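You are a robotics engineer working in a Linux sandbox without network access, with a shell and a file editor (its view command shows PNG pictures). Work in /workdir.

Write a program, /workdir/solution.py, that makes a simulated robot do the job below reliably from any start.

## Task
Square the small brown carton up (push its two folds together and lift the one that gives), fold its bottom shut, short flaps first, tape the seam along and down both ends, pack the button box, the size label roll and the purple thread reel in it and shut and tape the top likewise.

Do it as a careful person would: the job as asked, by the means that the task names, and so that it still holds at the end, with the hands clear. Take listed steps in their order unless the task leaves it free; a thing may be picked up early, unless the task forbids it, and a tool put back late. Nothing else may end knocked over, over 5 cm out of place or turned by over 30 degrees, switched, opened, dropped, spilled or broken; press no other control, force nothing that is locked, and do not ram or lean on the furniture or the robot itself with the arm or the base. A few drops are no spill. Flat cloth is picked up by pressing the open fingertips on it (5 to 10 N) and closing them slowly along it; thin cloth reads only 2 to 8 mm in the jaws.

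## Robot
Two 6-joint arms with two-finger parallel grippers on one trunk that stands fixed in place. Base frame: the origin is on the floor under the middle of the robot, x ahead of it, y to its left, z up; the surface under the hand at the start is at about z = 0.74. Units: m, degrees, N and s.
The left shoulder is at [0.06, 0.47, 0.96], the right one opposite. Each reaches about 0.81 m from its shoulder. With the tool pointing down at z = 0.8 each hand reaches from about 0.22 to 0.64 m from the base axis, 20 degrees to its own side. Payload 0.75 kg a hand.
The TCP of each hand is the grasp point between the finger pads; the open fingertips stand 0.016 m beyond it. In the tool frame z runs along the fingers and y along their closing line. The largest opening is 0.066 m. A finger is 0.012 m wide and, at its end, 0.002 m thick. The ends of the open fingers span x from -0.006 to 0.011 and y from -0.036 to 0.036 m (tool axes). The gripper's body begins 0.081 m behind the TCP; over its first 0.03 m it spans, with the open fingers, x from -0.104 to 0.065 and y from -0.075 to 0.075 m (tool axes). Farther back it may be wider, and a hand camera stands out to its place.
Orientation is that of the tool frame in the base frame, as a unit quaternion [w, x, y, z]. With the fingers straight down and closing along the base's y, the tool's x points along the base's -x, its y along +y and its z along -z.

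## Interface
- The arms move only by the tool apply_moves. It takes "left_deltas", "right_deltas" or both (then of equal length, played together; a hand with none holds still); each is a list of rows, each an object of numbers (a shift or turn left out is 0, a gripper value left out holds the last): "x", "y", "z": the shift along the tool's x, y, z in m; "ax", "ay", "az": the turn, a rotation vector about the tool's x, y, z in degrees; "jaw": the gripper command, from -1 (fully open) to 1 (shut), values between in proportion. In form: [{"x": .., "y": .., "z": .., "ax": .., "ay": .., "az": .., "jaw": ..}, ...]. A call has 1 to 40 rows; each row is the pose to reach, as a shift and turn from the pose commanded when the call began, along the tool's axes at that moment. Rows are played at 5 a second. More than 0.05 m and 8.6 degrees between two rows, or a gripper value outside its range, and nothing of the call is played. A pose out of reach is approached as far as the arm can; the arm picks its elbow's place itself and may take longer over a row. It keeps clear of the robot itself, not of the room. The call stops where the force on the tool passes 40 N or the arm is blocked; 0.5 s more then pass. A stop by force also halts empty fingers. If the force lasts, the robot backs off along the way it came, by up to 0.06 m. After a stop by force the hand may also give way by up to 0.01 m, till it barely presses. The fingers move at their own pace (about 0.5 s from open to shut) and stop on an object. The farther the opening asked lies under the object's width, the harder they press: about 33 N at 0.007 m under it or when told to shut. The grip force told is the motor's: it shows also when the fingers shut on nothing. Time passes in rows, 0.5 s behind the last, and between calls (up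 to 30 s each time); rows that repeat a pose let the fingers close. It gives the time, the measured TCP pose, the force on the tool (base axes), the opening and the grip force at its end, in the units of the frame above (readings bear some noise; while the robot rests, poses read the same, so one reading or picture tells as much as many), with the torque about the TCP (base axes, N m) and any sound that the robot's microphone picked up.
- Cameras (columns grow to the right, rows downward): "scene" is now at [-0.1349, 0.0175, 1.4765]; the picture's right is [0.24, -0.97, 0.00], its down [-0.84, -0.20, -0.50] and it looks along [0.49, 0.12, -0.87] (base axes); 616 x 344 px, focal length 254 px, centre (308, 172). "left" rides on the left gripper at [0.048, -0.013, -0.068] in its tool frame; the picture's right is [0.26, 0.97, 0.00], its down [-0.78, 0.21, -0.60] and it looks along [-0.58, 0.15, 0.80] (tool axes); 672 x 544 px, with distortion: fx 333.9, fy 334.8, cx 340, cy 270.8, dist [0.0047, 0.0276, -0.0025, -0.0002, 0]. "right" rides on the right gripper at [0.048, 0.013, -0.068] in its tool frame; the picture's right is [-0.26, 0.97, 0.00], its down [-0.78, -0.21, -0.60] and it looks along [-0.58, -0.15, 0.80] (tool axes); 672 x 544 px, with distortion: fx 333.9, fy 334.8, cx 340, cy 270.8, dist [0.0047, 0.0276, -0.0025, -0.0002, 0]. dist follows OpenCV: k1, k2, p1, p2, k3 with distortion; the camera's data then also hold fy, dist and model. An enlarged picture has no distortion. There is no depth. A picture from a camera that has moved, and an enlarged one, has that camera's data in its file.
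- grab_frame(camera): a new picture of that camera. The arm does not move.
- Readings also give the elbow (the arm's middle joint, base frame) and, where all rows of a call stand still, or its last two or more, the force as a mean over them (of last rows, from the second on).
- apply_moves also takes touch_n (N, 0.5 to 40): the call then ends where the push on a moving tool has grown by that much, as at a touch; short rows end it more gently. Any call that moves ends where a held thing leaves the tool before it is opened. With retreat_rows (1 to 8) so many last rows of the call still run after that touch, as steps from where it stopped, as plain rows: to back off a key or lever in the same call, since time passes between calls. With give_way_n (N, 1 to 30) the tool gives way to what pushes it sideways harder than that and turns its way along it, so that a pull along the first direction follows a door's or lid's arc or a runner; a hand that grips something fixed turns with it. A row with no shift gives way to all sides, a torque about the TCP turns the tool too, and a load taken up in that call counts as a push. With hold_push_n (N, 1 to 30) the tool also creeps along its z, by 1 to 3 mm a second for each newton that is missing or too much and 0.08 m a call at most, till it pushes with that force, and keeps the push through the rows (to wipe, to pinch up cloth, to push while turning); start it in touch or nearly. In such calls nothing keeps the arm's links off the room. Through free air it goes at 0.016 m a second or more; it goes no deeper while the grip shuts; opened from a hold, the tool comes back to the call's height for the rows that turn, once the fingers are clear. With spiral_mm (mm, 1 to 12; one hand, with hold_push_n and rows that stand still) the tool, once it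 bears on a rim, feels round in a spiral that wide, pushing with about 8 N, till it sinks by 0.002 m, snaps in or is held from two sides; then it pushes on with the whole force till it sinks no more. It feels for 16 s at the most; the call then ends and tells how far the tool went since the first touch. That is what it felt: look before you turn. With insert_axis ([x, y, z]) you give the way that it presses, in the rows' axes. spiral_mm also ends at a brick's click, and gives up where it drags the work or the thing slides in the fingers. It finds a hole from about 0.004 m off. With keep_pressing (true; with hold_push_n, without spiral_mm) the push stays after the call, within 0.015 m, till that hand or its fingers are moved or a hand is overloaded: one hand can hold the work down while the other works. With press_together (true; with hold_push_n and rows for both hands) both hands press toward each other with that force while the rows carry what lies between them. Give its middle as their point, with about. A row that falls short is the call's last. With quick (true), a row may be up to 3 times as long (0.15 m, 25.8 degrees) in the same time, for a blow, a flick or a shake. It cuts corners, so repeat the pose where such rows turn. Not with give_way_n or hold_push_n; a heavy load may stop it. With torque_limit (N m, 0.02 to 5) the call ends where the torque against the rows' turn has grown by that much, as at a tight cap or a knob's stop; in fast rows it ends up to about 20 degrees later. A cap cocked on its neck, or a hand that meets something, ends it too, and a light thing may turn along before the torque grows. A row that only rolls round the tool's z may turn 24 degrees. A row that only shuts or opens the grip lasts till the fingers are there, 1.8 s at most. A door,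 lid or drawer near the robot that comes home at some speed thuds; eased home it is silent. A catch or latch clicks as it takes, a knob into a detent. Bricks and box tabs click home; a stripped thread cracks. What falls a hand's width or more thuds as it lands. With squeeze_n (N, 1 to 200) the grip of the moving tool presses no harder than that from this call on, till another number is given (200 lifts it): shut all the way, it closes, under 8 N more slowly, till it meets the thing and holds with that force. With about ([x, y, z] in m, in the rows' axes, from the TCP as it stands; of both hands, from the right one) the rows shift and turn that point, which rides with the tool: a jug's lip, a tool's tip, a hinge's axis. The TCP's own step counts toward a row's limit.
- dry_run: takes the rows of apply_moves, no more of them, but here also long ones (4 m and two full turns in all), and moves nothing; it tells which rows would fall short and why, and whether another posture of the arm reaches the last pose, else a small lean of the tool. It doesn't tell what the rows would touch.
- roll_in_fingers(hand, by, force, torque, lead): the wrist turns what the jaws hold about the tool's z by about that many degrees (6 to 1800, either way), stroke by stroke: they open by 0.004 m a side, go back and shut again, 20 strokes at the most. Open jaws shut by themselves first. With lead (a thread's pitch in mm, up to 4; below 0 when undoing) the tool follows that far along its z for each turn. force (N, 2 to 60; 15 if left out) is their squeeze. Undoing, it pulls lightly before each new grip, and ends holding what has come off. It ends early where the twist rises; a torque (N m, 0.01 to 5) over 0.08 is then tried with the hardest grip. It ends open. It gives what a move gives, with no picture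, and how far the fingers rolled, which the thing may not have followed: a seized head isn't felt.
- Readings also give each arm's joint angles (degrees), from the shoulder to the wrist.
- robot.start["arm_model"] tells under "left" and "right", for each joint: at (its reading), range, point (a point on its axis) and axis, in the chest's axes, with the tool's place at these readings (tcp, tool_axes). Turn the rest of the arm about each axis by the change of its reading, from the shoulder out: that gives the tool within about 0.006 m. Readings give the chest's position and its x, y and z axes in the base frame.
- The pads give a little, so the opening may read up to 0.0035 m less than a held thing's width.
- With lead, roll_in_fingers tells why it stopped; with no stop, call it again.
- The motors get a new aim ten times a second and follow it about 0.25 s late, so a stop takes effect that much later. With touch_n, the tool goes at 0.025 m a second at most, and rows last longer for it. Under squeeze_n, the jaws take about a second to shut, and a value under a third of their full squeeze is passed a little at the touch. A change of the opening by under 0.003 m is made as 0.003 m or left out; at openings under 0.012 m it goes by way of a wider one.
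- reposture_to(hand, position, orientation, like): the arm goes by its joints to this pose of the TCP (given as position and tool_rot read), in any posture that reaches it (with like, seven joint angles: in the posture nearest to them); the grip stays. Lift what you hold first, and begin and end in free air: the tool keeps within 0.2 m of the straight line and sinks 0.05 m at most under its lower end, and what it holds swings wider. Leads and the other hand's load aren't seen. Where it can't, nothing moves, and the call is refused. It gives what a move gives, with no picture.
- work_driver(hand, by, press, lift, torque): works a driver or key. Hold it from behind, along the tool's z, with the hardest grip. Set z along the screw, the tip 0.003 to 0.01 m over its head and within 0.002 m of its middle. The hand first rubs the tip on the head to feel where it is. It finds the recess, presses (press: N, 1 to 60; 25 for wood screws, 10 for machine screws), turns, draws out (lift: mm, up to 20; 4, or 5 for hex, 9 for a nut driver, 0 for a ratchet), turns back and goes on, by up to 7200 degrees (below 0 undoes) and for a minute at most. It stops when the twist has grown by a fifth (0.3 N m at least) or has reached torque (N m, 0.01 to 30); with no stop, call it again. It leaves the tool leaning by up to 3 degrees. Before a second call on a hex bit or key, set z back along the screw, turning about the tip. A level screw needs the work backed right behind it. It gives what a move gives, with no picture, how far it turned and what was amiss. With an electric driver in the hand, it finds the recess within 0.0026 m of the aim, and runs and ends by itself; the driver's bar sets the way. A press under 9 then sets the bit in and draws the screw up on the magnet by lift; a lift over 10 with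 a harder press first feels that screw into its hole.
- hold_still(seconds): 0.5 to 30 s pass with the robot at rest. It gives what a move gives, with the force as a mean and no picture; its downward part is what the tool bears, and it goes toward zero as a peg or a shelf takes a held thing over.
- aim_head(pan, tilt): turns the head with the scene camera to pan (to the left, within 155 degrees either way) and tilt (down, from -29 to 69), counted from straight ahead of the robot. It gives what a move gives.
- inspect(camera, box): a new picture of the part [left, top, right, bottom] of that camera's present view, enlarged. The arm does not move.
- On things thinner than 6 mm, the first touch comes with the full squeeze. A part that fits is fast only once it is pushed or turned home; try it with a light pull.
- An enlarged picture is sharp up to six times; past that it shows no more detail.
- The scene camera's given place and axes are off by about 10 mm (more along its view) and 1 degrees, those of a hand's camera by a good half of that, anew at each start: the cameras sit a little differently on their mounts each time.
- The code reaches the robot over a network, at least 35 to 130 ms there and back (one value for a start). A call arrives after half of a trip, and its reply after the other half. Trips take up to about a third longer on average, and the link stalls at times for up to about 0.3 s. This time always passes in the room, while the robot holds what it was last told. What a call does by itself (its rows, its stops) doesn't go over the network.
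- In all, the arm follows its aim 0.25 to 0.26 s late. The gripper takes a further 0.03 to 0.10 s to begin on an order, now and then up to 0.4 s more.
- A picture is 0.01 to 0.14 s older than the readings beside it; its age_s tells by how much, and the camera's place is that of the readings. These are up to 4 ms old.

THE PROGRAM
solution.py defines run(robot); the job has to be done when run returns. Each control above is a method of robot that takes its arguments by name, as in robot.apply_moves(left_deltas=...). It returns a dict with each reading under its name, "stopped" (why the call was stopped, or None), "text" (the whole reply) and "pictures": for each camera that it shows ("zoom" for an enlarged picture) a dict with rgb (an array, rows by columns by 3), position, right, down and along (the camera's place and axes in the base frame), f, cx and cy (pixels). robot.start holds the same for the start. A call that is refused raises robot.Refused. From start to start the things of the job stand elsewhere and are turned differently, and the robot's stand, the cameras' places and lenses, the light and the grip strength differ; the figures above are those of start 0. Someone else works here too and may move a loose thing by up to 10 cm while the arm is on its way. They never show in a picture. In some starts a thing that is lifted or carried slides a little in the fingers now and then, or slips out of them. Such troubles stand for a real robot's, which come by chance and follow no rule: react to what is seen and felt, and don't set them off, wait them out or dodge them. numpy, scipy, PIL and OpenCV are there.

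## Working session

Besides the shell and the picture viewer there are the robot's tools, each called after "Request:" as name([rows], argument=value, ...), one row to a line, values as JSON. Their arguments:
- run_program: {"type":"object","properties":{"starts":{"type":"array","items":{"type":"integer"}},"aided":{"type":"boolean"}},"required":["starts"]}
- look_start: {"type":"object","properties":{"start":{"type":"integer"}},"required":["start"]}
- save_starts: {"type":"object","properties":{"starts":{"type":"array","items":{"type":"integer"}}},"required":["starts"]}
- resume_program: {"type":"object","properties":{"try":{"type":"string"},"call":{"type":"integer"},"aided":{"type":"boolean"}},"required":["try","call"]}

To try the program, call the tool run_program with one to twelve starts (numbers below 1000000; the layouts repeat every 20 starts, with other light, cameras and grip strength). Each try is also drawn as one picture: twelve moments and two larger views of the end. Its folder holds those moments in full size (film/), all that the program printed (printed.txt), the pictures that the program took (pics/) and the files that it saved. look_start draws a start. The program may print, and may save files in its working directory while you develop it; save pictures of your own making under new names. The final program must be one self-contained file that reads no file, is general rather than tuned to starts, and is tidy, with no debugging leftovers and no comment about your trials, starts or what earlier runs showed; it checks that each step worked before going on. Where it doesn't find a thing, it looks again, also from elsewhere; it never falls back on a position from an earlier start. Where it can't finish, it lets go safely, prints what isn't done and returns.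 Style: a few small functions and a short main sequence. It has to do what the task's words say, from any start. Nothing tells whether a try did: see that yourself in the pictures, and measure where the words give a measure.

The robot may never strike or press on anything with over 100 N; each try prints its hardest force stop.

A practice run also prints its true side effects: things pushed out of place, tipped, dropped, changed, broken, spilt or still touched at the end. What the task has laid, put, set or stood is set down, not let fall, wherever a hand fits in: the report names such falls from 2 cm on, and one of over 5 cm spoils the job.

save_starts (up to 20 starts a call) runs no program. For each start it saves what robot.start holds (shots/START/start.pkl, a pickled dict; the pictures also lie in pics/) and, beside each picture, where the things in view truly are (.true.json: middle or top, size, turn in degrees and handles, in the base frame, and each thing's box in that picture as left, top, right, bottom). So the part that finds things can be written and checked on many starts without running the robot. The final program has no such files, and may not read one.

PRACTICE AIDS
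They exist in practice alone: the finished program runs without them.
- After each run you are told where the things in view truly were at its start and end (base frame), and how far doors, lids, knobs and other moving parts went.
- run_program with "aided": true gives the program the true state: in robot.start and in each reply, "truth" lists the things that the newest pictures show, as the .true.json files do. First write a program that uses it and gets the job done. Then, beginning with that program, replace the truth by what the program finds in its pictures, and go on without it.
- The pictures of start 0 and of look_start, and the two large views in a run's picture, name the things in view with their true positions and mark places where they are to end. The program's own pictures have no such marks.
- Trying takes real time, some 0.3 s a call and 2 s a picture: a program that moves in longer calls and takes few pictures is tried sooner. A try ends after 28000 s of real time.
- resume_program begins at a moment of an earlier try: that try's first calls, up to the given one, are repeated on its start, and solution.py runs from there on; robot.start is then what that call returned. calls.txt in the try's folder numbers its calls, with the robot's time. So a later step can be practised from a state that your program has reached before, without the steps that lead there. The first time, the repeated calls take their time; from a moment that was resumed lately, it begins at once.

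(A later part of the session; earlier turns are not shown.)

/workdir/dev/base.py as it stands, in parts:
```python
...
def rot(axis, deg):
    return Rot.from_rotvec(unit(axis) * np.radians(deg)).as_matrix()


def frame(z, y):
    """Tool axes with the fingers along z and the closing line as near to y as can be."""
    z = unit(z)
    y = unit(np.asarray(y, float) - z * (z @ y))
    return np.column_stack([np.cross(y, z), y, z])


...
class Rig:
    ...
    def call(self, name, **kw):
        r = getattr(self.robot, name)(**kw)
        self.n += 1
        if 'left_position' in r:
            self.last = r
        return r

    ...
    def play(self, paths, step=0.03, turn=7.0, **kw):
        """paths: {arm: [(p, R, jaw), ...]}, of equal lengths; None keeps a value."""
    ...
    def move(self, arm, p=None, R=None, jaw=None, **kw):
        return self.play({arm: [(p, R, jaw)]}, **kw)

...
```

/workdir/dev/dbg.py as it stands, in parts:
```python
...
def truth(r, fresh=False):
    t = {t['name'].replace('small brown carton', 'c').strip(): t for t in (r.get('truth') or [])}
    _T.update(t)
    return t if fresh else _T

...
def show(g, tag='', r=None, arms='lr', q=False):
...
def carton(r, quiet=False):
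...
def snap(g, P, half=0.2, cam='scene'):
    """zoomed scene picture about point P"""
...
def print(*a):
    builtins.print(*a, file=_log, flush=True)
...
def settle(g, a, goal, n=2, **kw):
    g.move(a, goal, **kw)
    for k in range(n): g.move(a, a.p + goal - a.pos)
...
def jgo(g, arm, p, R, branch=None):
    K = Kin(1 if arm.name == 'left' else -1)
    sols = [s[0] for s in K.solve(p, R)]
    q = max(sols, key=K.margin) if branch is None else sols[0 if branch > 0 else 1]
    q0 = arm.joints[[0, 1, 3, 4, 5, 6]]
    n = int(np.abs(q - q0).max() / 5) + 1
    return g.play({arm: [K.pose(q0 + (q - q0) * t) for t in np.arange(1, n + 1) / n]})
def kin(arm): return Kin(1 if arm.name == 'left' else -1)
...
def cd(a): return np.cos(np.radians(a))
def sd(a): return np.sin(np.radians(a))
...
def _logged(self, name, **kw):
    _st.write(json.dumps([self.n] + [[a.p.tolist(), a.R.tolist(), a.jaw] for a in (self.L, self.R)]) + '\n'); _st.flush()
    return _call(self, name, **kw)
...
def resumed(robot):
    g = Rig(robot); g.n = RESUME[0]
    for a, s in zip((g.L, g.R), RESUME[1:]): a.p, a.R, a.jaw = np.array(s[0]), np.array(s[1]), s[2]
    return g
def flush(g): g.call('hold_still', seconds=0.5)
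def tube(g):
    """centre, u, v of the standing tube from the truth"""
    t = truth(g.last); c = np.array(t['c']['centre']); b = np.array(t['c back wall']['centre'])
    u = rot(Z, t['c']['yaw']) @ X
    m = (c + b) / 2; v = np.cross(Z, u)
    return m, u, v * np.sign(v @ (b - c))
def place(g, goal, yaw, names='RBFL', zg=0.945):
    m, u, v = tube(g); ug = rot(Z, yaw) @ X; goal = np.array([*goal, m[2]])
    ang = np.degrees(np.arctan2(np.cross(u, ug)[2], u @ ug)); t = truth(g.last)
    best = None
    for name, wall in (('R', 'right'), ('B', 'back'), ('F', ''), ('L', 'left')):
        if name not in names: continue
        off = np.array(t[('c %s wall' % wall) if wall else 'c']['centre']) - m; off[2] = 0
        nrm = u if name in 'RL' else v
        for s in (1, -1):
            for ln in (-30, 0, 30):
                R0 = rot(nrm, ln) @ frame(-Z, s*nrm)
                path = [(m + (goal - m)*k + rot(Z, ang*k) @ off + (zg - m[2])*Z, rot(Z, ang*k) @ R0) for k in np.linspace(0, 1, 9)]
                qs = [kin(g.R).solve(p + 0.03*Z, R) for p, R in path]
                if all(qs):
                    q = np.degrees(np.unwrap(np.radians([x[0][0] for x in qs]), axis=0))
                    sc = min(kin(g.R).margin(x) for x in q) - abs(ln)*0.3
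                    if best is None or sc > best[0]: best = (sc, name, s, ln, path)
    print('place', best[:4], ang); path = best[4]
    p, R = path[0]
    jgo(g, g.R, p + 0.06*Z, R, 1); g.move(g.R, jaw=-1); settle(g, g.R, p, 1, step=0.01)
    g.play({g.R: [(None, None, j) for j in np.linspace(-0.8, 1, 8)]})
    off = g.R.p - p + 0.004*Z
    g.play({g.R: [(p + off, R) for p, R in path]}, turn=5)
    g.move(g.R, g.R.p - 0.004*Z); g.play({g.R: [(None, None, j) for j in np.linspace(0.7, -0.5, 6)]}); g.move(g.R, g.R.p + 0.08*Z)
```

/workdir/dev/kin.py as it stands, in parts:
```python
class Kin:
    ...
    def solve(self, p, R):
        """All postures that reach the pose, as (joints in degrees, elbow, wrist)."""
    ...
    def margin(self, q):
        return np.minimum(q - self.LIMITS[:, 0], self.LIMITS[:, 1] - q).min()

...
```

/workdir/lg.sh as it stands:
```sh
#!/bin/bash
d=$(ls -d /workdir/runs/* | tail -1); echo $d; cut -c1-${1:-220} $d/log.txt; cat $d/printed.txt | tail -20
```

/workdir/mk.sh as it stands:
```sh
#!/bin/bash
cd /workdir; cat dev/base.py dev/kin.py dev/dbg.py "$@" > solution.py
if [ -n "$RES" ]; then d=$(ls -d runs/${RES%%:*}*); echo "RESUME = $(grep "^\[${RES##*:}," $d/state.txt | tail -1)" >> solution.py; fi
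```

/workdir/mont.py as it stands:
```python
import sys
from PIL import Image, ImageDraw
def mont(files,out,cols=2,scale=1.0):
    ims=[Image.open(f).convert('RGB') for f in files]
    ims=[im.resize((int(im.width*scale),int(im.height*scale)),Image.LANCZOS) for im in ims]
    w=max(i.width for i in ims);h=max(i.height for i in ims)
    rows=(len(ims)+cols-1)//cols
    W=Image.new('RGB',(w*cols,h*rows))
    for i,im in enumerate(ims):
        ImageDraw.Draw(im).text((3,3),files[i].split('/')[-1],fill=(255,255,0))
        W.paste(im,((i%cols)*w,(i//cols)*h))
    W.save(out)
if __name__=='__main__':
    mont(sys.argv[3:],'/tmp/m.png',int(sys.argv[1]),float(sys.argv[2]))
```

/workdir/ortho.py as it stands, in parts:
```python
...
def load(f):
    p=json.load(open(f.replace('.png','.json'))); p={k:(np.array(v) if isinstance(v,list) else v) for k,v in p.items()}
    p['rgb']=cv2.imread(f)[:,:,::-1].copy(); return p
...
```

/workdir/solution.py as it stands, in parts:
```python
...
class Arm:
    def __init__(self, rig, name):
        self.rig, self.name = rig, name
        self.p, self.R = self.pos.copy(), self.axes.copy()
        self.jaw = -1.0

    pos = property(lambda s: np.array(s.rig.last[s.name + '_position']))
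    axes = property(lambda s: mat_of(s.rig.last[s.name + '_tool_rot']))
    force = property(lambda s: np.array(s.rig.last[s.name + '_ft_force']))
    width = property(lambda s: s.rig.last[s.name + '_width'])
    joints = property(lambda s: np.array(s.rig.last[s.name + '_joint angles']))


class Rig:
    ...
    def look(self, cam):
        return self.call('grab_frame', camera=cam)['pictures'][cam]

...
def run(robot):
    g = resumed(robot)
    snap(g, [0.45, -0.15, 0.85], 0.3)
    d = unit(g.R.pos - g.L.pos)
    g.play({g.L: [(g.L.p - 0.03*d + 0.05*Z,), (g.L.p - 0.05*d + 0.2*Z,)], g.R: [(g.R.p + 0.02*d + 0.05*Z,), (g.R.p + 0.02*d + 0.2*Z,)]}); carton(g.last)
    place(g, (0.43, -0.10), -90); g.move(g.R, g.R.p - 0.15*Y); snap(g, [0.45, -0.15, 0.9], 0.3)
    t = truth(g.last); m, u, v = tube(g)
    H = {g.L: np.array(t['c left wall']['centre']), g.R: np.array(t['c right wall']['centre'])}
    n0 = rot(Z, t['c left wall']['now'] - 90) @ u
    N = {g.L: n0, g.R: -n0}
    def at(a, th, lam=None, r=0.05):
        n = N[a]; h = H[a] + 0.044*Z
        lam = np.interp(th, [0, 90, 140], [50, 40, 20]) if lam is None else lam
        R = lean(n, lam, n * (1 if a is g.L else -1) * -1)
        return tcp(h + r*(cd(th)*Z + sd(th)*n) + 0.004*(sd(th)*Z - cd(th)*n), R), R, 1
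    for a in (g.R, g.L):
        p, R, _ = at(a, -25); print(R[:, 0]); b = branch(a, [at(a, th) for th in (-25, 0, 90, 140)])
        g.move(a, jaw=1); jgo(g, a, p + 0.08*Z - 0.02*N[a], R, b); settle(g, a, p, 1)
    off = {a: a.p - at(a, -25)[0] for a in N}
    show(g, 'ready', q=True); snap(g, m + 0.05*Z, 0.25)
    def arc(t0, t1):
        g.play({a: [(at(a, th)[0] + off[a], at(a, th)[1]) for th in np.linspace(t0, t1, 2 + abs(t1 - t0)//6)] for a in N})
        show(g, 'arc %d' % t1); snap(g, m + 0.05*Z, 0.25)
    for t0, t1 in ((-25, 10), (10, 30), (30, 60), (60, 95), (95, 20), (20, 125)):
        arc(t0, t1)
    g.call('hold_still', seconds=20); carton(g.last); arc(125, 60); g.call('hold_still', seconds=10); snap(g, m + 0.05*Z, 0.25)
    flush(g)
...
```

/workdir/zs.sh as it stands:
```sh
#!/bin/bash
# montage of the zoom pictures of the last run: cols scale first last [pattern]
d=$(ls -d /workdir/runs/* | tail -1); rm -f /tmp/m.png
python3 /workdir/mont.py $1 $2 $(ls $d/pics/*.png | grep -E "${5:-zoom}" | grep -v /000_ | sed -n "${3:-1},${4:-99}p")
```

```bash
cd /workdir; ./lg.sh 200; ./zs.sh 3 0.6 3 12
```

```text
/workdir/runs/030_start6
     carton [0.407, -0.127, 0.854] yaw -125.0 tilt 90 z [0.806, 0.902];batf=0.8 baw=90.8 lw=89.2 rtf=-1.3 rw=89.2
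     carton [0.407, -0.127, 0.854] yaw -125.0 tilt 90 z [0.806, 0.902];batf=0.8 baw=90.8 lw=89.2 rtf=-1.3 rw=89.2
place (np.float64(48.82546009020865), 'F', -1, 30) 35.00000000000003
     carton [0.366, -0.1, 0.854] yaw -90.0 tilt 90 z [0.806, 0.902];batf=0.8 baw=97.4 ftf=1.7 lw=82.6 rtf=-1.3 rw=82.6
[-0.99167116  0.1287956  -0.        ]
branches [ 47. -32.]
[-0.99167116  0.1287956   0.        ]
branches [14. -3.]
#89 ready |L 437 25 952 e 1 3 7 F 2 1 4 w0 q 36 32 78 56 55 2 |R 427 -241 950 e 1 -2 2 F 0 0 3 w0 q 13 9 115 62 55 -18
     carton [0.366, -0.1, 0.854] yaw -90.0 tilt 90 z [0.806, 0.902];batf=0.8 baw=97.4 ftf=1.7 lw=82.6 rtf=-1.3 rw=82.6
#91 arc 10 |L 435 0 954 e 3 8 2 F -9 9 0 w0 |R 428 -215 954 e -1 -5 0 F -7 -5 0 w0
     carton [0.371, -0.102, 0.854] yaw -84.0 tilt 90 z [0.806, 0.902];batf=0.8 baw=103.3 ftf=1.3 lbof=2.7 lw=76.7 rbof=2.5 rtf=-1.3 rw=76.7
#93 arc 30 |L 432 -17 950 e 3 7 2 F -11 12 -1 w0 |R 431 -198 949 e -1 -5 -1 F -6 -5 0 w0
     carton [0.369, -0.102, 0.854] yaw -60.0 tilt 90 z [0.806, 0.902];batf=0.8 baw=126.9 ftf=1.2 lbof=3.1 lw=53.1 rbof=2.8 rtf=-1.3 rw=53.1
#95 arc 60 |L 431 -38 934 e 4 6 3 F -10 12 0 w0 |R 434 -178 934 e 0 -5 0 F -8 -5 0 w0
     carton [0.365, -0.103, 0.854] yaw -42.0 tilt 90 z [0.806, 0.902];batf=0.8 baw=144.1 ftf=1.0 lbof=2.5 lw=35.9 rbof=1.2 rtf=-1.3 rw=35.9
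#97 arc 95 |L 430 -51 917 e 5 4 13 F -10 12 5 w0 |R 439 -164 917 e 3 -2 11 F -7 -6 9 w0
     carton [0.366, -0.101, 0.854] yaw -35.0 tilt 90 z [0.806, 0.902];baw=152.8 ftf=-2.8 lbof=1.3 lw=27.2 rbof=1.2 rtf=-1.3 rw=27.2
#99 arc 20 |L 429 -17 941 e -2 -1 -10 F 12 -11 -2 w0 |R 431 -200 948 e 0 2 -5 F 8 4 -1 w0
     carton [0.388, -0.16, 0.854] yaw -21.0 tilt 90 z [0.806, 0.902];batf=-0.6 baw=124.7 lbof=1.3 lw=55.3 rbof=1.2 rtf=-1.3 rw=55.3
#101 arc 125 |L 437 -50 917 e 11 0 37 F -7 11 15 w0 r -4 -1 1 |R 438 -157 914 e 2 10 31 F -14 -8 24 w0 r 3 -2 0
     carton [0.4, -0.144, 0.853] yaw -5.0 tilt 90 z [0.805, 0.901];batf=1.7 baw=140.1 ftf=-8.5 lbof=1.3 lw=39.9 rbof=1.2 rtf=-1.3 rw=39.9
     carton [0.401, -0.143, 0.853] yaw -5.0 tilt 90 z [0.805, 0.901];batf=2.0 baw=140.3 ftf=-9.0 lbof=1.3 lw=39.7 rbof=1.2 rtf=-1.3 rw=39.7
#104 arc 60 |L 425 -45 920 e -2 -1 -11 F 12 -12 -2 w0 |R 435 -172 926 e 0 1 -8 F 9 5 -4 w0
     carton [0.395, -0.154, 0.867] yaw -7.0 tilt 88 z [0.815, 0.918];batf=-1.2 baw=132.9 ftf=-1.5 lbof=1.3 lw=47.1 rbof=1.2 rtf=-1.3 rw=47.1
     carton [0.394, -0.156, 0.867] yaw -7.0 tilt 89 z [0.816, 0.919];batf=-1.2 baw=131.7 ftf=-1.5 lbof=1.2 lw=48.3 rbof=1.1 rtf=-1.2 rw=48.3
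```

View /tmp/m.png

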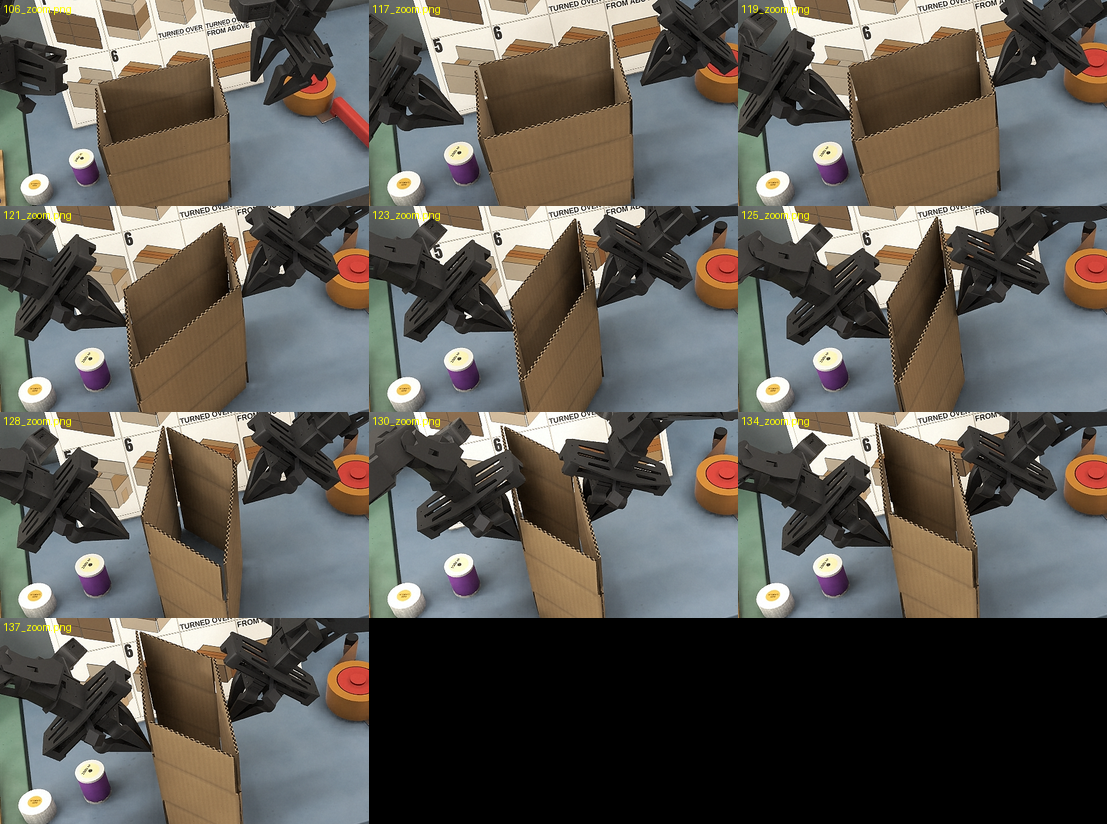

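```bash
cd /workdir
sed -n 76,84p runs/030*/calls.txt
cat > dev/e19.py <<'EOF'

def run(robot):
    g = resumed(robot)
    P = [0.43, -0.1, 0.9]; snap(g, P, 0.3)
    t = truth(g.last); m, u, v = tube(g)
    H = np.array(t['c left wall']['centre']) + 0.044*Z
    n = rot(Z, t['c left wall']['now'] - 90) @ u; a = g.R
    def at(th, s):
        d = cd(th)*Z + sd(th)*n
        return H + 0.045*d, frame(-d, s*n)
    s = max((1, -1), key=lambda s: min(kin(a).margin(kin(a).solve(*at(th, s))[0][0]) for th in (0, 30, 60)))
    p, R = at(0, s); print(s, R[:, 0])
    jgo(g, a, p + 0.06*Z, R, 1); g.move(a, jaw=-0.3); settle(g, a, p, 1, step=0.01)
    g.play({a: [(None, None, j) for j in np.linspace(-0.2, 1, 6)]}); show(g, 'pinch', arms='r', q=True); snap(g, P, 0.25)
    off = a.p - p - 0.004*Z
    for t0, t1 in ((0, 10), (10, 20), (20, 30), (30, 45), (45, 60)):
        g.play({a: [(at(th, s)[0] + off, at(th, s)[1]) for th in np.linspace(t0, t1, 4)[1:]]}); show(g, 'bend %d' % t1, arms='r'); print(g.last['right_ft_torque']); snap(g, P, 0.25)
    g.play({a: [(None, None, j) for j in np.linspace(0.7, -1, 6)]}); snap(g, P, 0.25)
    g.move(a, a.p - 0.05*a.R[:, 2] + 0.02*Z, step=0.01); snap(g, P, 0.25)
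    g.call('hold_still', seconds=10); snap(g, P, 0.25)
    flush(g)
EOF
RES=030:80 ./mk.sh dev/e19.py
```

```text
76 168.0 s apply_moves
77 168.8 s apply_moves
78 172.7 s apply_moves
79 173.9 s apply_moves
80 175.6 s apply_moves
81 175.6 s inspect
82 177.1 s apply_moves
83 180.7 s apply_moves
84 181.9 s apply_moves
```

Request:
resume_program(try="030_start6", call=80, aided=true)

```text
start 6: the program crashed; ended at 176 s after 2 calls; force stops 0; side effects: none; picture: runs/031_start6/film.png
truly, at the start (base frame, m): small brown carton middle [0.477, -0.115, 0.742], turned -90.0 degrees; button box middle [0.369, 0.05, 0.756], turned -152.0 degrees; small brown carton inside top [0.435, -0.115, 0.808], turned -90.0 degrees; size label roll middle [0.498, 0.131, 0.755], turned 73.0 degrees; purple thread reel middle [0.507, 0.04, 0.769], turned -40.0 degrees; small brown carton left bottom flap middle [0.4, -0.085, 0.748], turned to 0.0 degrees (shut 90.0, open 0.0); small brown carton front bottom flap middle [0.396, -0.115, 0.742], turned to 0.0 degrees (shut 90.0, open 0.0); small brown carton back bottom flap middle [0.396, -0.245, 0.75], turned to 0.0 degrees (shut 90.0, open 0.0); green thumb knob middle [0.449, 0.21, 0.757], turned -90.0 degrees; small brown carton left wall middle [0.477, -0.085, 0.748], turned to 2.0 degrees (shut 90.0, open 0.0); blue thumb knob middle [0.501, 0.21, 0.757], turned -90.0 degrees; tension spring middle [0.449, 0.26, 0.757], turned -90.0 degrees; small brown carton back wall middle [0.477, -0.245, 0.75], turned to 178.0 degrees (shut 90.0, open 0.0); tension spring middle [0.501, 0.26, 0.757], turned -90.0 degrees; yellow thumb knob middle [0.553, 0.21, 0.757], turned -90.0 degrees; spring peg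 board middle [0.527, 0.235, 0.747], turned -90.0 degrees
truly, at the end (base frame, m): small brown carton middle [0.366, -0.1, 0.854], turned -90.0 degrees; button box middle [0.369, 0.05, 0.756], turned -152.0 degrees; small brown carton inside top [0.433, -0.1, 0.896], turned -90.0 degrees; size label roll middle [0.498, 0.131, 0.755], turned 73.0 degrees; purple thread reel middle [0.507, 0.04, 0.769], turned -40.0 degrees; small brown carton right bottom flap middle [0.432, -0.205, 0.931], turned to 0.2 degrees (shut 90.0, open 0.0); small brown carton left bottom flap middle [0.432, -0.011, 0.931], turned to 0.1 degrees (shut 90.0, open 0.0); small brown carton front bottom flap middle [0.366, -0.1, 0.935], turned to -0.1 degrees (shut 90.0, open 0.0); small brown carton back bottom flap middle [0.499, -0.116, 0.935], turned to 0.0 degrees (shut 90.0, open 0.0); small brown carton right wall middle [0.432, -0.205, 0.854], turned to 82.6 degrees (shut 90.0, open 0.0); small brown carton left wall middle [0.432, -0.011, 0.854], turned to 82.6 degrees (shut 90.0, open 0.0); small brown carton back wall middle [0.499, -0.116, 0.854], turned to 97.4 degrees (shut 90.0, open 0.0); small brown carton right top flap middle [0.432, -0.206, 0.777], turned to -1.3 degrees (shut 90.0, open 0.0); small brown carton left top flap middle [0.432, -0.011, 0.777], turned to 0.0 degrees (shut 90.0, open 0.0); small brown carton front top flap middle [0.367, -0.1, 0.773], turned to 1.7 degrees (shut 90.0, open 0.0); small brown carton back top flap middle [0.498, -0.116, 0.773], turned to 0.8 degrees (shut 90.0, open 0.0)
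truly, parts that move: small brown carton left bottom flap turns from 90 (shut) to 0 (open) degrees: 0 at the start, 0 to 0.1 on the way, 0.1 at the end; small brown carton front bottom flap turns from 90 (shut) to 0 (open) degrees: 0 at the start, -1.3 to 2.7 on the way, -0.1 at the end; small brown carton back bottom flap turns from 90 (shut) to 0 (open) degrees: 0 at the start, 0 to 0 on the way, 0 at the end; small brown carton left wall turns from 90 (shut) to 0 (open) degrees: 2 at the start, 2 to 89.2 on the way, 82.6 at the end; small brown carton back wall turns from 90 (shut) to 0 (open) degrees: 178 at the start, 90.8 to 178 on the way, 97.4 at the end; small brown carton left top flap turns from 90 (shut) to 0 (open) degrees: 0 at the start, 0 to 0 on the way, 0 at the end; small brown carton right wall turns from 90 (shut) to 0 (open) degrees: 89.2 at the start, 82.6 to 89.2 on the way, 82.6 at the end; small brown carton back top flap turns from 90 (shut) to 0 (open) degrees: 0.8 at the start, 0.8 to 0.8 on the way, 0.8 at the end
Traceback (most recent call last):
  File "solution.py", line 325, in run
    s = max((1, -1), key=lambda s: min(kin(a).margin(kin(a).solve(*at(th, s))[0][0]) for th in (0, 30, 60)))
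  File "solution.py", line 325, in <lambda>
    s = max((1, -1), key=lambda s: min(kin(a).margin(kin(a).solve(*at(th, s))[0][0]) for th in (0, 30, 60)))
                                   ~~~^^^^^^^^^^^^^^^^^^^^^^^^^^^^^^^^^^^^^^^^^^^^^^^^^^^^^^^^^^^^^^^^^^^^^
  File "solution.py", line 325, in <genexpr>
    s = max((1, -1), key=lambda s: min(kin(a).margin(kin(a).solve(*at(th, s))[0][0]) for th in (0, 30, 60)))
                                                     ~~~~~~~~~~~~~~~~~~~~~~~~^^^
IndexError: list index out of range
```

```bash
cd /workdir; ./lg.sh 200; ./zs.sh 3 0.6 2 10
```

```text
/workdir/runs/031_start6
     carton [0.366, -0.1, 0.854] yaw -90.0 tilt 90 z [0.806, 0.902];batf=0.8 baw=97.4 ftf=1.7 lw=82.6 rtf=-1.3 rw=82.6
Traceback (most recent call last):
  File "solution.py", line 325, in run
    s = max((1, -1), key=lambda s: min(kin(a).margin(kin(a).solve(*at(th, s))[0][0]) for th in (0, 30, 60)))
  File "solution.py", line 325, in <lambda>
    s = max((1, -1), key=lambda s: min(kin(a).margin(kin(a).solve(*at(th, s))[0][0]) for th in (0, 30, 60)))
                                   ~~~^^^^^^^^^^^^^^^^^^^^^^^^^^^^^^^^^^^^^^^^^^^^^^^^^^^^^^^^^^^^^^^^^^^^^
  File "solution.py", line 325, in <genexpr>
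    s = max((1, -1), key=lambda s: min(kin(a).margin(kin(a).solve(*at(th, s))[0][0]) for th in (0, 30, 60)))
                                                     ~~~~~~~~~~~~~~~~~~~~~~~~^^^
IndexError: list index out of rangeTraceback (most recent call last):
  File "/workdir/mont.py", line 14, in <module>
    mont(sys.argv[3:],'/tmp/m.png',int(sys.argv[1]),float(sys.argv[2]))
    ~~~~^^^^^^^^^^^^^^^^^^^^^^^^^^^^^^^^^^^^^^^^^^^^^^^^^^^^^^^^^^^^^^^
  File "/workdir/mont.py", line 6, in mont
    w=max(i.width for i in ims);h=max(i.height for i in ims)
ValueError: max() iterable argument is empty
```

View /tmp/m.png

```text
The path /tmp/m.png does not exist. Please provide a valid path.
```

```bash
cd /workdir; cat >> dev/dbg.py <<'EOF'
import pickle
_rd = open('reads.pkl', 'wb')
def _logged2(self, name, **kw):
    pickle.dump((self.n, {k: v for k, v in self.last.items() if k not in ('pictures', 'arm_model')}, dict(_T)), _rd); _rd.flush()
    return _logged(self, name, **kw)
Rig.call = _logged2
EOF
cat > fake.py <<'EOF'
"""kinematic stand-in: python3 fake.py RUN CALL | python3 fake.py shot N ; catches errors and reach trouble of solution.py"""
import sys, glob, pickle, os, runpy, numpy as np
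os.makedirs('/tmp/fake', exist_ok=True); os.chdir('/tmp/fake')
S = runpy.run_path('/workdir/solution.py')
Kin, mat_of, quat_of, Rot = S['Kin'], S['mat_of'], S['quat_of'], S['Rot']
shot = pickle.load(open('/workdir/shots/%s/start.pkl' % (sys.argv[2] if sys.argv[1] == 'shot' else 6), 'rb'))
if sys.argv[1] == 'shot':
    st = shot
    import json
    st['truth'] = json.load(open(glob.glob('/workdir/shots/%s/pics/*scene*.true.json' % sys.argv[2])[0]))['things']
else:
    f = open(glob.glob('/workdir/runs/%s*/reads.pkl' % sys.argv[1])[0], 'rb'); last = None
    while True:
        try: x = pickle.load(f)
        except EOFError: break
        if x[0] <= int(sys.argv[2]) + 2: T = x[2]
        if x[0] == int(sys.argv[2]): last = x
    st = last[1]; T = dict(T); T.update({t['name'].replace('small brown carton', 'c').strip(): t for t in st.get('truth') or []}); st['truth'] = list(T.values()); st['pictures'] = shot['pictures']
class Robot:
    class Refused(Exception): pass
    start = st
    def __init__(s):
        s.s = dict(st); s.n = 0
        R = S.get('RESUME'); s.cmd = {h: (np.array(R[i + 1][0]), np.array(R[i + 1][1])) if R else (np.array(st[h + '_position']), mat_of(st[h + '_tool_rot'])) for i, h in enumerate(('left', 'right'))}
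    def put(s, h, p, R, free=False, like=None):
        K = Kin(1 if h == 'left' else -1); q0 = np.array(like or s.s[h + '_joint angles'])[[0, 1, 3, 4, 5, 6]]
        sols = [x[0] for x in K.solve(p, R)]
        s.cmd[h] = (p, R); s.s[h + '_position'], s.s[h + '_tool_rot'] = list(p), quat_of(R)
        if not sols: return 'reach'
        if not free: sols = [q0 + (q - q0 + 180) % 360 - 180 for q in sols]
        q = min(sols, key=lambda q: np.abs(q - q0).sum())
        s.s[h + '_joint angles'] = [q[0], q[1], 0, *q[2:]]
        if K.margin(q) < 0: return 'limit %s' % np.round(q)
    def reply(s): s.n += 1; return dict(s.s, text='', stopped=None, pictures={k: shot['pictures']['scene'] for k in ('scene', 'left', 'right', 'zoom')})
    def apply_moves(s, **kw):
        for h in ('left', 'right'):
            p0, R0 = s.cmd[h]; bad = []
            for i, r in enumerate(kw.get(h + '_deltas', [])):
                e = s.put(h, p0 + R0 @ [r.get(k, 0) for k in 'xyz'], R0 @ Rot.from_rotvec(np.radians([r.get('a' + k, 0) for k in 'xyz'])).as_matrix())
                if 'jaw' in r: s.s[h + '_width'] = 0.033 * (1 - r['jaw'])
                if e: bad.append((i, e))
            if bad: print('call +%d %s rows %d:' % (s.n + 1, h, i + 1), bad[0], len(bad), np.round(s.cmd[h][0], 3))
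        return s.reply()
    def reposture_to(s, hand, position, orientation, like=None):
        e = s.put(hand, np.array(position), mat_of(orientation), True, like)
        if e: print('jump', e)
        return s.reply()
    def __getattr__(s, k): return lambda **kw: s.reply()
r = Robot(); S['run'](r); print('ok', r.n, 'calls')
if len(sys.argv) > 3: print(open('log.txt').read())
EOF
python3 - <<'EOF'
s=open('dev/e19.py').read()
s=s.replace("t['c left wall']['centre']","t['c right wall']['centre']").replace("n = rot(Z, t['c left wall']['now'] - 90) @ u","n = -rot(Z, t['c left wall']['now'] - 90) @ u")
s=s.replace("frame(-d, s*n)","frame(-cd(15)*d + sd(15)*np.cross(n, Z), s*(cd(th)*n - sd(th)*Z))").replace("(0, 30, 60)","(0, 30, 55)").replace("(45, 60)","(45, 55)")
open('dev/e19.py','w').write(s)
EOF
RES=030:80 ./mk.sh dev/e19.py
python3 - <<'EOF'
import runpy,os
os.chdir('/tmp'); S=runpy.run_path('/workdir/solution.py'); globals().update({k:v for k,v in S.items() if k!='print'})
n=-rot(Z,-7.4)@rot(Z,-90)@X; H=np.array([.432,-.205,.898]); print(np.cross(n,Z))
for s in (1,-1):
  for th in (0,30,55):
    d = cd(th)*Z + sd(th)*n
    q=Kin(-1).solve(H+.045*d,frame(-cd(15)*d + sd(15)*np.cross(n, Z), s*(cd(th)*n - sd(th)*Z))); print(s,th,q and q[0][0].round())
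EOF
```

```text
[ 0.99167116 -0.1287956   0.        ]
1 0 [ 40.  15.  94. -13.  61.  53.]
1 30 [ 49.  35.  68. -29.  94.  55.]
1 55 [ 53.  56.  42. -44. 119.  44.]
-1 0 [  40.   15.   94.  -13.   61. -127.]
-1 30 [  49.   35.   68.  -29.   94. -125.]
-1 55 [  53.   56.   42.  -44.  119. -136.]
```

Request:
resume_program(try="030_start6", call=80, aided=true)

```text
start 6: the program ran to its end; ended at 210 s after 25 calls; force stops 0; side effects: none; picture: runs/032_start6/film.png
truly, at the start (base frame, m): small brown carton middle [0.477, -0.115, 0.742], turned -90.0 degrees; button box middle [0.369, 0.05, 0.756], turned -152.0 degrees; small brown carton inside top [0.435, -0.115, 0.808], turned -90.0 degrees; size label roll middle [0.498, 0.131, 0.755], turned 73.0 degrees; purple thread reel middle [0.507, 0.04, 0.769], turned -40.0 degrees; small brown carton left bottom flap middle [0.4, -0.085, 0.748], turned to 0.0 degrees (shut 90.0, open 0.0); small brown carton front bottom flap middle [0.396, -0.115, 0.742], turned to 0.0 degrees (shut 90.0, open 0.0); small brown carton back bottom flap middle [0.396, -0.245, 0.75], turned to 0.0 degrees (shut 90.0, open 0.0); green thumb knob middle [0.449, 0.21, 0.757], turned -90.0 degrees; small brown carton left wall middle [0.477, -0.085, 0.748], turned to 2.0 degrees (shut 90.0, open 0.0); blue thumb knob middle [0.501, 0.21, 0.757], turned -90.0 degrees; tension spring middle [0.449, 0.26, 0.757], turned -90.0 degrees; small brown carton back wall middle [0.477, -0.245, 0.75], turned to 178.0 degrees (shut 90.0, open 0.0); tension spring middle [0.501, 0.26, 0.757], turned -90.0 degrees; yellow thumb knob middle [0.553, 0.21, 0.757], turned -90.0 degrees; spring peg board middle [0.527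, 0.235, 0.747], turned -90.0 degrees
truly, at the end (base frame, m): small brown carton middle [0.359, -0.093, 0.854], turned -86.0 degrees; button box middle [0.369, 0.05, 0.756], turned -152.0 degrees; size label roll middle [0.498, 0.131, 0.755], turned 73.0 degrees; purple thread reel middle [0.507, 0.04, 0.769], turned -40.0 degrees; small brown carton right bottom flap middle [0.432, -0.18, 0.928], turned to 24.2 degrees (shut 90.0, open 0.0); small brown carton back bottom flap middle [0.493, -0.101, 0.935], turned to -1.4 degrees (shut 90.0, open 0.0); small brown carton right wall middle [0.432, -0.194, 0.854], turned to 82.7 degrees (shut 90.0, open 0.0); small brown carton front bottom flap middle [0.358, -0.093, 0.935], turned to -1.5 degrees (shut 90.0, open 0.0); small brown carton back wall middle [0.492, -0.101, 0.854], turned to 97.3 degrees (shut 90.0, open 0.0); small brown carton left bottom flap middle [0.419, 0.0, 0.931], turned to 0.1 degrees (shut 90.0, open 0.0); small brown carton right top flap middle [0.431, -0.194, 0.777], turned to -1.3 degrees (shut 90.0, open 0.0); small brown carton left wall middle [0.419, 0.0, 0.854], turned to 82.7 degrees (shut 90.0, open 0.0); small brown carton back top flap middle [0.491, -0.101, 0.773], turned to 1.1 degrees (shut 90.0, open 0.0); small brown carton front top flap middle [0.359, -0.093, 0.773], turned to 1.1 degrees (shut 90.0, open 0.0); carton leaflet middle [0.736, -0.16, 0.873], turned -90.0 degrees; blue thumb knob middle [0.501, 0.21, 0.757], turned -90.0 degrees
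truly, parts that move: small brown carton left bottom flap turns from 90 (shut) to 0 (open) degrees: 0 at the start, 0 to 0.1 on the way, 0.1 at the end; small brown carton front bottom flap turns from 90 (shut) to 0 (open) degrees: 0 at the start, -6.4 to 0 on the way, -1.5 at the end; small brown carton back bottom flap turns from 90 (shut) to 0 (open) degrees: 0 at the start, -8.1 to 0 on the way, -1.4 at the end; small brown carton left wall turns from 90 (shut) to 0 (open) degrees: 2 at the start, 2 to 82.8 on the way, 82.7 at the end; small brown carton back wall turns from 90 (shut) to 0 (open) degrees: 178 at the start, 97.2 to 178 on the way, 97.3 at the end; small brown carton right bottom flap turns from 90 (shut) to 0 (open) degrees: 0.2 at the start, 0.2 to 52.6 on the way, 24.2 at the end; small brown carton left top flap turns from 90 (shut) to 0 (open) degrees: 0 at the start, 0 to 0 on the way, 0 at the end; small brown carton front top flap turns from 90 (shut) to 0 (open) degrees: 1.7 at the start, 0.7 to 1.7 on the way, 1.1 at the end
```

```bash
cd /workdir; ./lg.sh 200; ./zs.sh 3 0.6 2 10
```

```text
/workdir/runs/032_start6
     carton [0.366, -0.1, 0.854] yaw -90.0 tilt 90 z [0.806, 0.902];batf=0.8 baw=97.4 ftf=1.7 lw=82.6 rtf=-1.3 rw=82.6
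1 [-0.95788079  0.12440699 -0.25881905]
#87 pinch |R 433 -205 941 e 2 0 2 F 5 4 6 w2 q 40 15 94 -13 60 53
     carton [0.365, -0.099, 0.854] yaw -89.0 tilt 90 z [0.806, 0.902];batf=0.8 baw=97.5 ftf=1.6 lw=82.5 rbof=0.7 rtf=-1.3 rw=82.5
#89 bend 10 |R 434 -198 940 e 2 -2 6 F -6 -7 5 w2
[0.22, 0.06, 0.1]
     carton [0.365, -0.1, 0.854] yaw -89.0 tilt 90 z [0.806, 0.902];batf=1.2 baw=97.5 ftf=1.2 lw=82.5 rbof=9.7 rtf=-1.3 rw=82.5
#91 bend 20 |R 434 -191 938 e 2 -2 6 F -6 -7 4 w2
[0.2, 0.13, 0.09]
     carton [0.365, -0.099, 0.854] yaw -89.0 tilt 90 z [0.806, 0.902];batf=1.5 baw=97.6 ftf=0.9 lw=82.4 rbof=19.3 rtf=-1.3 rw=82.4
#93 bend 30 |R 436 -184 936 e 2 -2 7 F -7 -7 5 w2
[0.26, 0.1, -0.11]
     carton [0.366, -0.098, 0.854] yaw -89.0 tilt 90 z [0.806, 0.902];babof=-1.3 batf=2.1 baw=98.3 ftf=0.7 lw=81.7 rbof=28.9 rtf=-1.3 rw=81.7
#95 bend 45 |R 438 -176 929 e 3 -3 8 F -6 -9 7 w2
[0.36, 0.26, -0.16]
     carton [0.366, -0.098, 0.854] yaw -88.0 tilt 90 z [0.806, 0.902];babof=-4.7 batf=0.9 baw=99.0 fbof=-6.4 ftf=1.6 lw=81.0 rbof=42.6 rtf=-1.3 rw=81.0
#97 bend 55 |R 440 -170 923 e 4 -3 8 F -8 -12 7 w2
[0.47, 0.19, -0.16]
     carton [0.367, -0.098, 0.854] yaw -88.0 tilt 90 z [0.806, 0.902];babof=-8.0 batf=1.2 baw=99.1 fbof=-6.1 ftf=1.2 lw=80.9 rbof=52.6 rtf=-1.3 rw=80.9
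     carton [0.362, -0.094, 0.854] yaw -85.0 tilt 90 z [0.806, 0.902];babof=-1.4 batf=1.2 baw=97.2 fbof=-1.5 ftf=1.1 lw=82.8 rbof=24.2 rtf=-1.3 rw=82.8
STOP short
     carton [0.359, -0.093, 0.854] yaw -86.0 tilt 90 z [0.806, 0.902];babof=-1.4 batf=1.1 baw=97.3 fbof=-1.5 ftf=1.1 lw=82.7 rbof=24.2 rtf=-1.3 rw=82.7
     carton [0.359, -0.093, 0.854] yaw -86.0 tilt 90 z [0.806, 0.902];babof=-1.4 batf=1.1 baw=97.3 fbof=-1.5 ftf=1.1 lw=82.7 rbof=24.2 rtf=-1.3 rw=82.7
```

View /tmp/m.png

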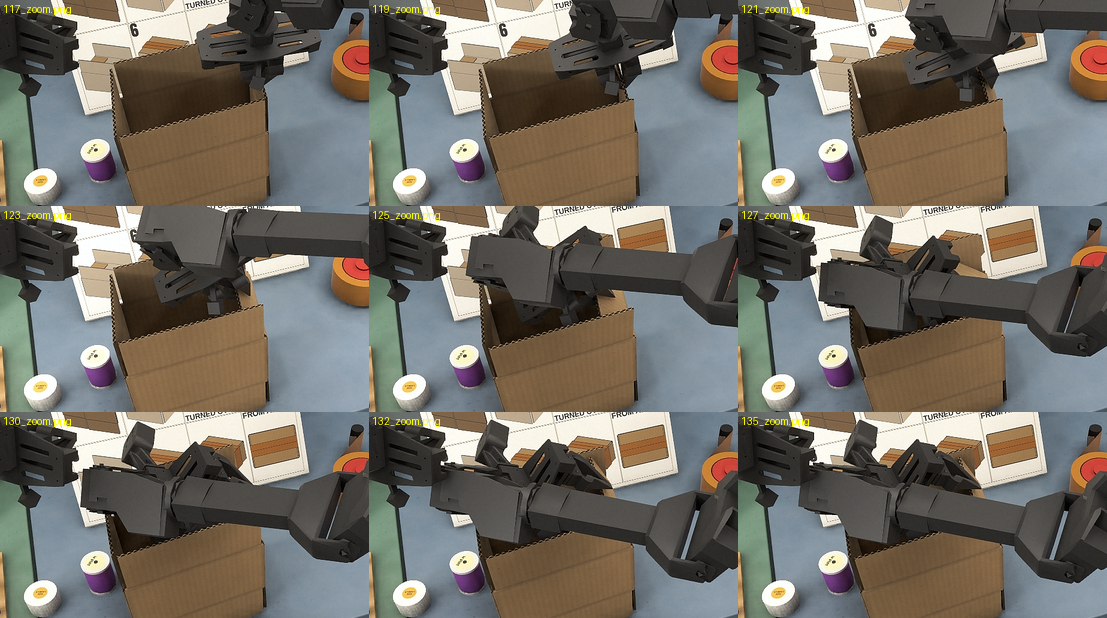

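```bash
cd /workdir
cat >> dev/dbg.py <<'EOF'
def short_flap(g, wall, deep=132, hold=3, top=0.044, shift=0.015):
    a = g.R; t = truth(g.last); m, u, v = tube(g)
    H = np.array(t['c %s wall' % wall]['centre']); H[2] = m[2] + top
    n = rot(Z, (t['c left wall']['now'] - 90) * np.sign(np.cross(u, v)[2])) @ u; n *= np.sign(n @ (m - H))
    k = np.cross(n, Z); k *= np.sign(k @ (H - kin(a).shoulder)); H = H + shift*k
    s = np.sign(np.cross(Z, k) @ n)
    d = lambda th: cd(th)*Z + sd(th)*n
    e = lambda th: sd(th)*Z - cd(th)*n
    def at(th, ph, w, r=0.036):
        T = H + r*d(th) + 0.0015*e(th)
        return T + 0.016*d(ph) - w/2*e(ph), frame(-d(ph), -s*e(ph)), 1 if w < 0.004 else 1 - w/0.033
    p, R, _ = at(0, 0, 0.003)
    jgo(g, a, p + 0.06*Z, R, 1); g.move(a, jaw=-0.3); settle(g, a, p, 1, step=0.01)
    g.play({a: [(None, None, j) for j in np.linspace(-0.2, 1, 6)]}); show(g, 'pinch', arms='r', q=True); carton(g.last)
    off = a.p - p - 0.004*Z
    def go(seq, tag):
        g.play({a: [(at(*x)[0] + off, *at(*x)[1:]) for x in seq]}, step=0.01); show(g, tag, arms='r'); snap(g, m + 0.04*Z, 0.25)
    go([(th, th, 0.003) for th in np.linspace(0, 55, 10)], 'bend')
    go(np.linspace((55, 55, 0.008), (65, 50, 0.05), 8), 'open')
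    go(np.linspace((65, 50, 0.05), (90, 0, 0.05), 9), 'upright')
    go(np.linspace((90, 0, 0.05), (deep, 0, 0.05), 8), 'deep')
    g.call('hold_still', seconds=hold)
    g.move(a, a.p + 0.13*Z, step=0.01); snap(g, m + 0.04*Z, 0.25)
EOF
cat > dev/e20.py <<'EOF'

def run(robot):
    g = resumed(robot)
    P = [0.43, -0.1, 0.9]; snap(g, P, 0.3)
    place(g, (0.42, -0.17), -42); snap(g, P, 0.3)
    short_flap(g, 'right'); short_flap(g, 'left', 145)
    g.move(g.R, g.R.p + [0.05, -0.2, 0]); snap(g, P, 0.3)
    flush(g)
EOF
RES=030:80 ./mk.sh dev/e20.py; python3 fake.py 032 80
```

```text
call +18 right rows 10: (7, 'reach') 3 [ 0.452 -0.165  0.924]
call +20 right rows 8: (0, 'reach') 8 [ 0.455 -0.147  0.902]
call +22 right rows 9: (0, 'reach') 3 [ 0.455 -0.146  0.912]Traceback (most recent call last):
  File "/workdir/fake.py", line 49, in <module>
    r = Robot(); S['run'](r); print('ok', r.n, 'calls')
                 ~~~~~~~~^^^
  File "/workdir/solution.py", line 349, in run
    short_flap(g, 'right'); short_flap(g, 'left', 145)
                            ~~~~~~~~~~^^^^^^^^^^^^^^^^
  File "/workdir/solution.py", line 333, in short_flap
    jgo(g, a, p + 0.06*Z, R, 1); g.move(a, jaw=-0.3); settle(g, a, p, 1, step=0.01)
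    ~~~^^^^^^^^^^^^^^^^^^^^^^^^
  File "/workdir/solution.py", line 257, in jgo
    q = max(sols, key=K.margin) if branch is None else sols[0 if branch > 0 else 1]
                                                       ~~~~^^^^^^^^^^^^^^^^^^^^^^^^
IndexError: list index out of range
```

```bash
cd /workdir; python3 - <<'EOF'
s=open('dev/dbg.py').read()
s=s.replace("g.move(g.R, g.R.p + 0.08*Z)\ndef short_flap","""g.move(g.R, g.R.p + 0.08*Z)
    if type(g.robot).__module__ == '__main__' and 'cmd' in vars(g.robot):
        for x in g.robot.s['truth']:
            if 'carton' in x['name'] and 'centre' in x and 'leaf' not in x['name']:
                x['centre'] = list(goal + rot(Z, ang) @ (x['centre'] - m)); x['yaw'] = x.get('yaw', 0) + ang
def short_flap""")
open('dev/dbg.py','w').write(s)
EOF
RES=030:80 ./mk.sh dev/e20.py; python3 fake.py 032 80
```

```text
call +18 right rows 10: (7, 'reach') 3 [ 0.452 -0.165  0.924]
call +20 right rows 8: (0, 'reach') 8 [ 0.455 -0.147  0.902]
call +22 right rows 9: (0, 'reach') 3 [ 0.455 -0.146  0.912]Traceback (most recent call last):
  File "/workdir/fake.py", line 49, in <module>
    r = Robot(); S['run'](r); print('ok', r.n, 'calls')
                 ~~~~~~~~^^^
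  File "/workdir/solution.py", line 349, in run
    short_flap(g, 'right'); short_flap(g, 'left', 145)
                            ~~~~~~~~~~^^^^^^^^^^^^^^^^
  File "/workdir/solution.py", line 333, in short_flap
    jgo(g, a, p + 0.06*Z, R, 1); g.move(a, jaw=-0.3); settle(g, a, p, 1, step=0.01)
    ~~~^^^^^^^^^^^^^^^^^^^^^^^^
  File "/workdir/solution.py", line 257, in jgo
    q = max(sols, key=K.margin) if branch is None else sols[0 if branch > 0 else 1]
                                                       ~~~~^^^^^^^^^^^^^^^^^^^^^^^^
IndexError: list index out of range
```

```bash
cd /workdir; grep -n "cmd" dev/dbg.py; cat /tmp/fake/log.txt | cut -c1-150 | head -5; grep -n "def place" -A3 dev/dbg.py | head; grep -n "0.08\*Z)" dev/dbg.py
```

```text
     carton [0.366, -0.1, 0.854] yaw -90.0 tilt 90 z [0.806, 0.902];batf=0.8 baw=97.4 ftf=1.7 lw=82.6 rtf=-1.3 rw=82.6
place (np.float64(50.30058799988565), 'R', -1, 30) 47.99999999999999
     carton [0.366, -0.1, 0.854] yaw -90.0 tilt 90 z [0.806, 0.902];batf=0.8 baw=97.4 ftf=1.7 lw=82.6 rtf=-1.3 rw=82.6
#97 pinch |R 447 -207 950 e 0 0 0 F 7 4 2 w0 q 34 23 78 0 78 42
     carton [0.366, -0.1, 0.854] yaw -90.0 tilt 90 z [0.806, 0.902];batf=0.8 baw=97.4 ftf=1.7 lw=82.6 rtf=-1.3 rw=82.6
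119:def place(g, goal, yaw, names='RBFL', zg=0.945):
120-    m, u, v = tube(g); ug = rot(Z, yaw) @ X; goal = np.array([*goal, m[2]])
121-    ang = np.degrees(np.arctan2(np.cross(u, ug)[2], u @ ug)); t = truth(g.last)
122-    best = None
142:    g.move(g.R, g.R.p - 0.004*Z); g.play({g.R: [(None, None, j) for j in np.linspace(0.7, -0.5, 6)]}); g.move(g.R, g.R.p + 0.08*Z)
```

```bash
cd /workdir; python3 - <<'EOF'
s=open('dev/dbg.py').read()
a="g.move(g.R, g.R.p + 0.08*Z)\n"
s=s.replace(a,a+"""    if 'cmd' in vars(g.robot):
        for x in g.robot.s['truth']:
            if 'carton' in x['name'] and 'centre' in x and 'leaf' not in x['name']:
                x['centre'] = list(goal + rot(Z, ang) @ (x['centre'] - m)); x['yaw'] = x.get('yaw', 0) + ang
""")
open('dev/dbg.py','w').write(s)
EOF
RES=030:80 ./mk.sh dev/e20.py; python3 fake.py 032 80
```

```text
ok 47 calls
```

Request:
resume_program(try="030_start6", call=80, aided=true)

```text
start 6: the program ran to its end; ended at 251 s after 47 calls; force stops 0; side effects: none; picture: runs/033_start6/film.png
truly, at the start (base frame, m): small brown carton middle [0.477, -0.115, 0.742], turned -90.0 degrees; button box middle [0.369, 0.05, 0.756], turned -152.0 degrees; small brown carton inside top [0.435, -0.115, 0.808], turned -90.0 degrees; size label roll middle [0.498, 0.131, 0.755], turned 73.0 degrees; purple thread reel middle [0.507, 0.04, 0.769], turned -40.0 degrees; small brown carton left bottom flap middle [0.4, -0.085, 0.748], turned to 0.0 degrees (shut 90.0, open 0.0); small brown carton front bottom flap middle [0.396, -0.115, 0.742], turned to 0.0 degrees (shut 90.0, open 0.0); small brown carton back bottom flap middle [0.396, -0.245, 0.75], turned to 0.0 degrees (shut 90.0, open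 0.0); green thumb knob middle [0.449, 0.21, 0.757], turned -90.0 degrees; small brown carton left wall middle [0.477, -0.085, 0.748], turned to 2.0 degrees (shut 90.0, open 0.0); blue thumb knob middle [0.501, 0.21, 0.757], turned -90.0 degrees; tension spring middle [0.449, 0.26, 0.757], turned -90.0 degrees; small brown carton back wall middle [0.477, -0.245, 0.75], turned to 178.0 degrees (shut 90.0, open 0.0); tension spring middle [0.501, 0.26, 0.757], turned -90.0 degrees; yellow thumb knob middle [0.553, 0.21, 0.757], turned -90.0 degrees; spring peg board middle [0.527, 0.235, 0.747], turned -90.0 degrees
truly, at the end (base frame, m): small brown carton middle [0.347, -0.209, 0.854], turned -29.0 degrees; button box middle [0.369, 0.05, 0.756], turned -152.0 degrees; small brown carton inside top [0.38, -0.151, 0.896], turned -29.0 degrees; size label roll middle [0.498, 0.131, 0.755], turned 73.0 degrees; purple thread reel middle [0.507, 0.04, 0.769], turned -40.0 degrees; small brown carton front bottom flap middle [0.347, -0.21, 0.935], turned to -1.4 degrees (shut 90.0, open 0.0); small brown carton right bottom flap middle [0.456, -0.193, 0.929], turned to 24.0 degrees (shut 90.0, open 0.0); small brown carton back bottom flap middle [0.419, -0.095, 0.935], turned to -1.3 degrees (shut 90.0, open 0.0); small brown carton right wall middle [0.467, -0.2, 0.854], turned to 87.0 degrees (shut 90.0, open 0.0); small brown carton left bottom flap middle [0.326, -0.123, 0.899], turned to 88.0 degrees (shut 90.0, open 0.0); small brown carton back wall middle [0.418, -0.096, 0.854], turned to 93.0 degrees (shut 90.0, open 0.0); small brown carton front top flap middle [0.347, -0.208, 0.773], turned to 1.2 degrees (shut 90.0, open 0.0); small brown carton right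 top flap middle [0.468, -0.201, 0.777], turned to -1.2 degrees (shut 90.0, open 0.0); small brown carton left wall middle [0.298, -0.105, 0.854], turned to 87.0 degrees (shut 90.0, open 0.0); red tape gun middle [0.526, -0.456, 0.769], turned 10.0 degrees; small brown carton back top flap middle [0.418, -0.096, 0.773], turned to 1.1 degrees (shut 90.0, open 0.0)
truly, parts that move: small brown carton left bottom flap turns from 90 (shut) to 0 (open) degrees: 0 at the start, -1 to 136.8 on the way, 88 at the end; small brown carton front bottom flap turns from 90 (shut) to 0 (open) degrees: 0 at the start, -3.4 to 0 on the way, -1.4 at the end; small brown carton back bottom flap turns from 90 (shut) to 0 (open) degrees: 0 at the start, -5 to 0 on the way, -1.3 at the end; small brown carton left wall turns from 90 (shut) to 0 (open) degrees: 2 at the start, 2 to 87.1 on the way, 87 at the end; small brown carton back wall turns from 90 (shut) to 0 (open) degrees: 178 at the start, 92.9 to 178 on the way, 93 at the end; small brown carton right bottom flap turns from 90 (shut) to 0 (open) degrees: 0.2 at the start, 0.2 to 53.8 on the way, 24 at the end; small brown carton left top flap turns from 90 (shut) to 0 (open) degrees: 0 at the start, 0 to 0.4 on the way, 0.4 at the end; small brown carton front top flap turns from 90 (shut) to 0 (open) degrees: 1.7 at the start, -0.7 to 3.7 on the way, 1.2 at the end
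```

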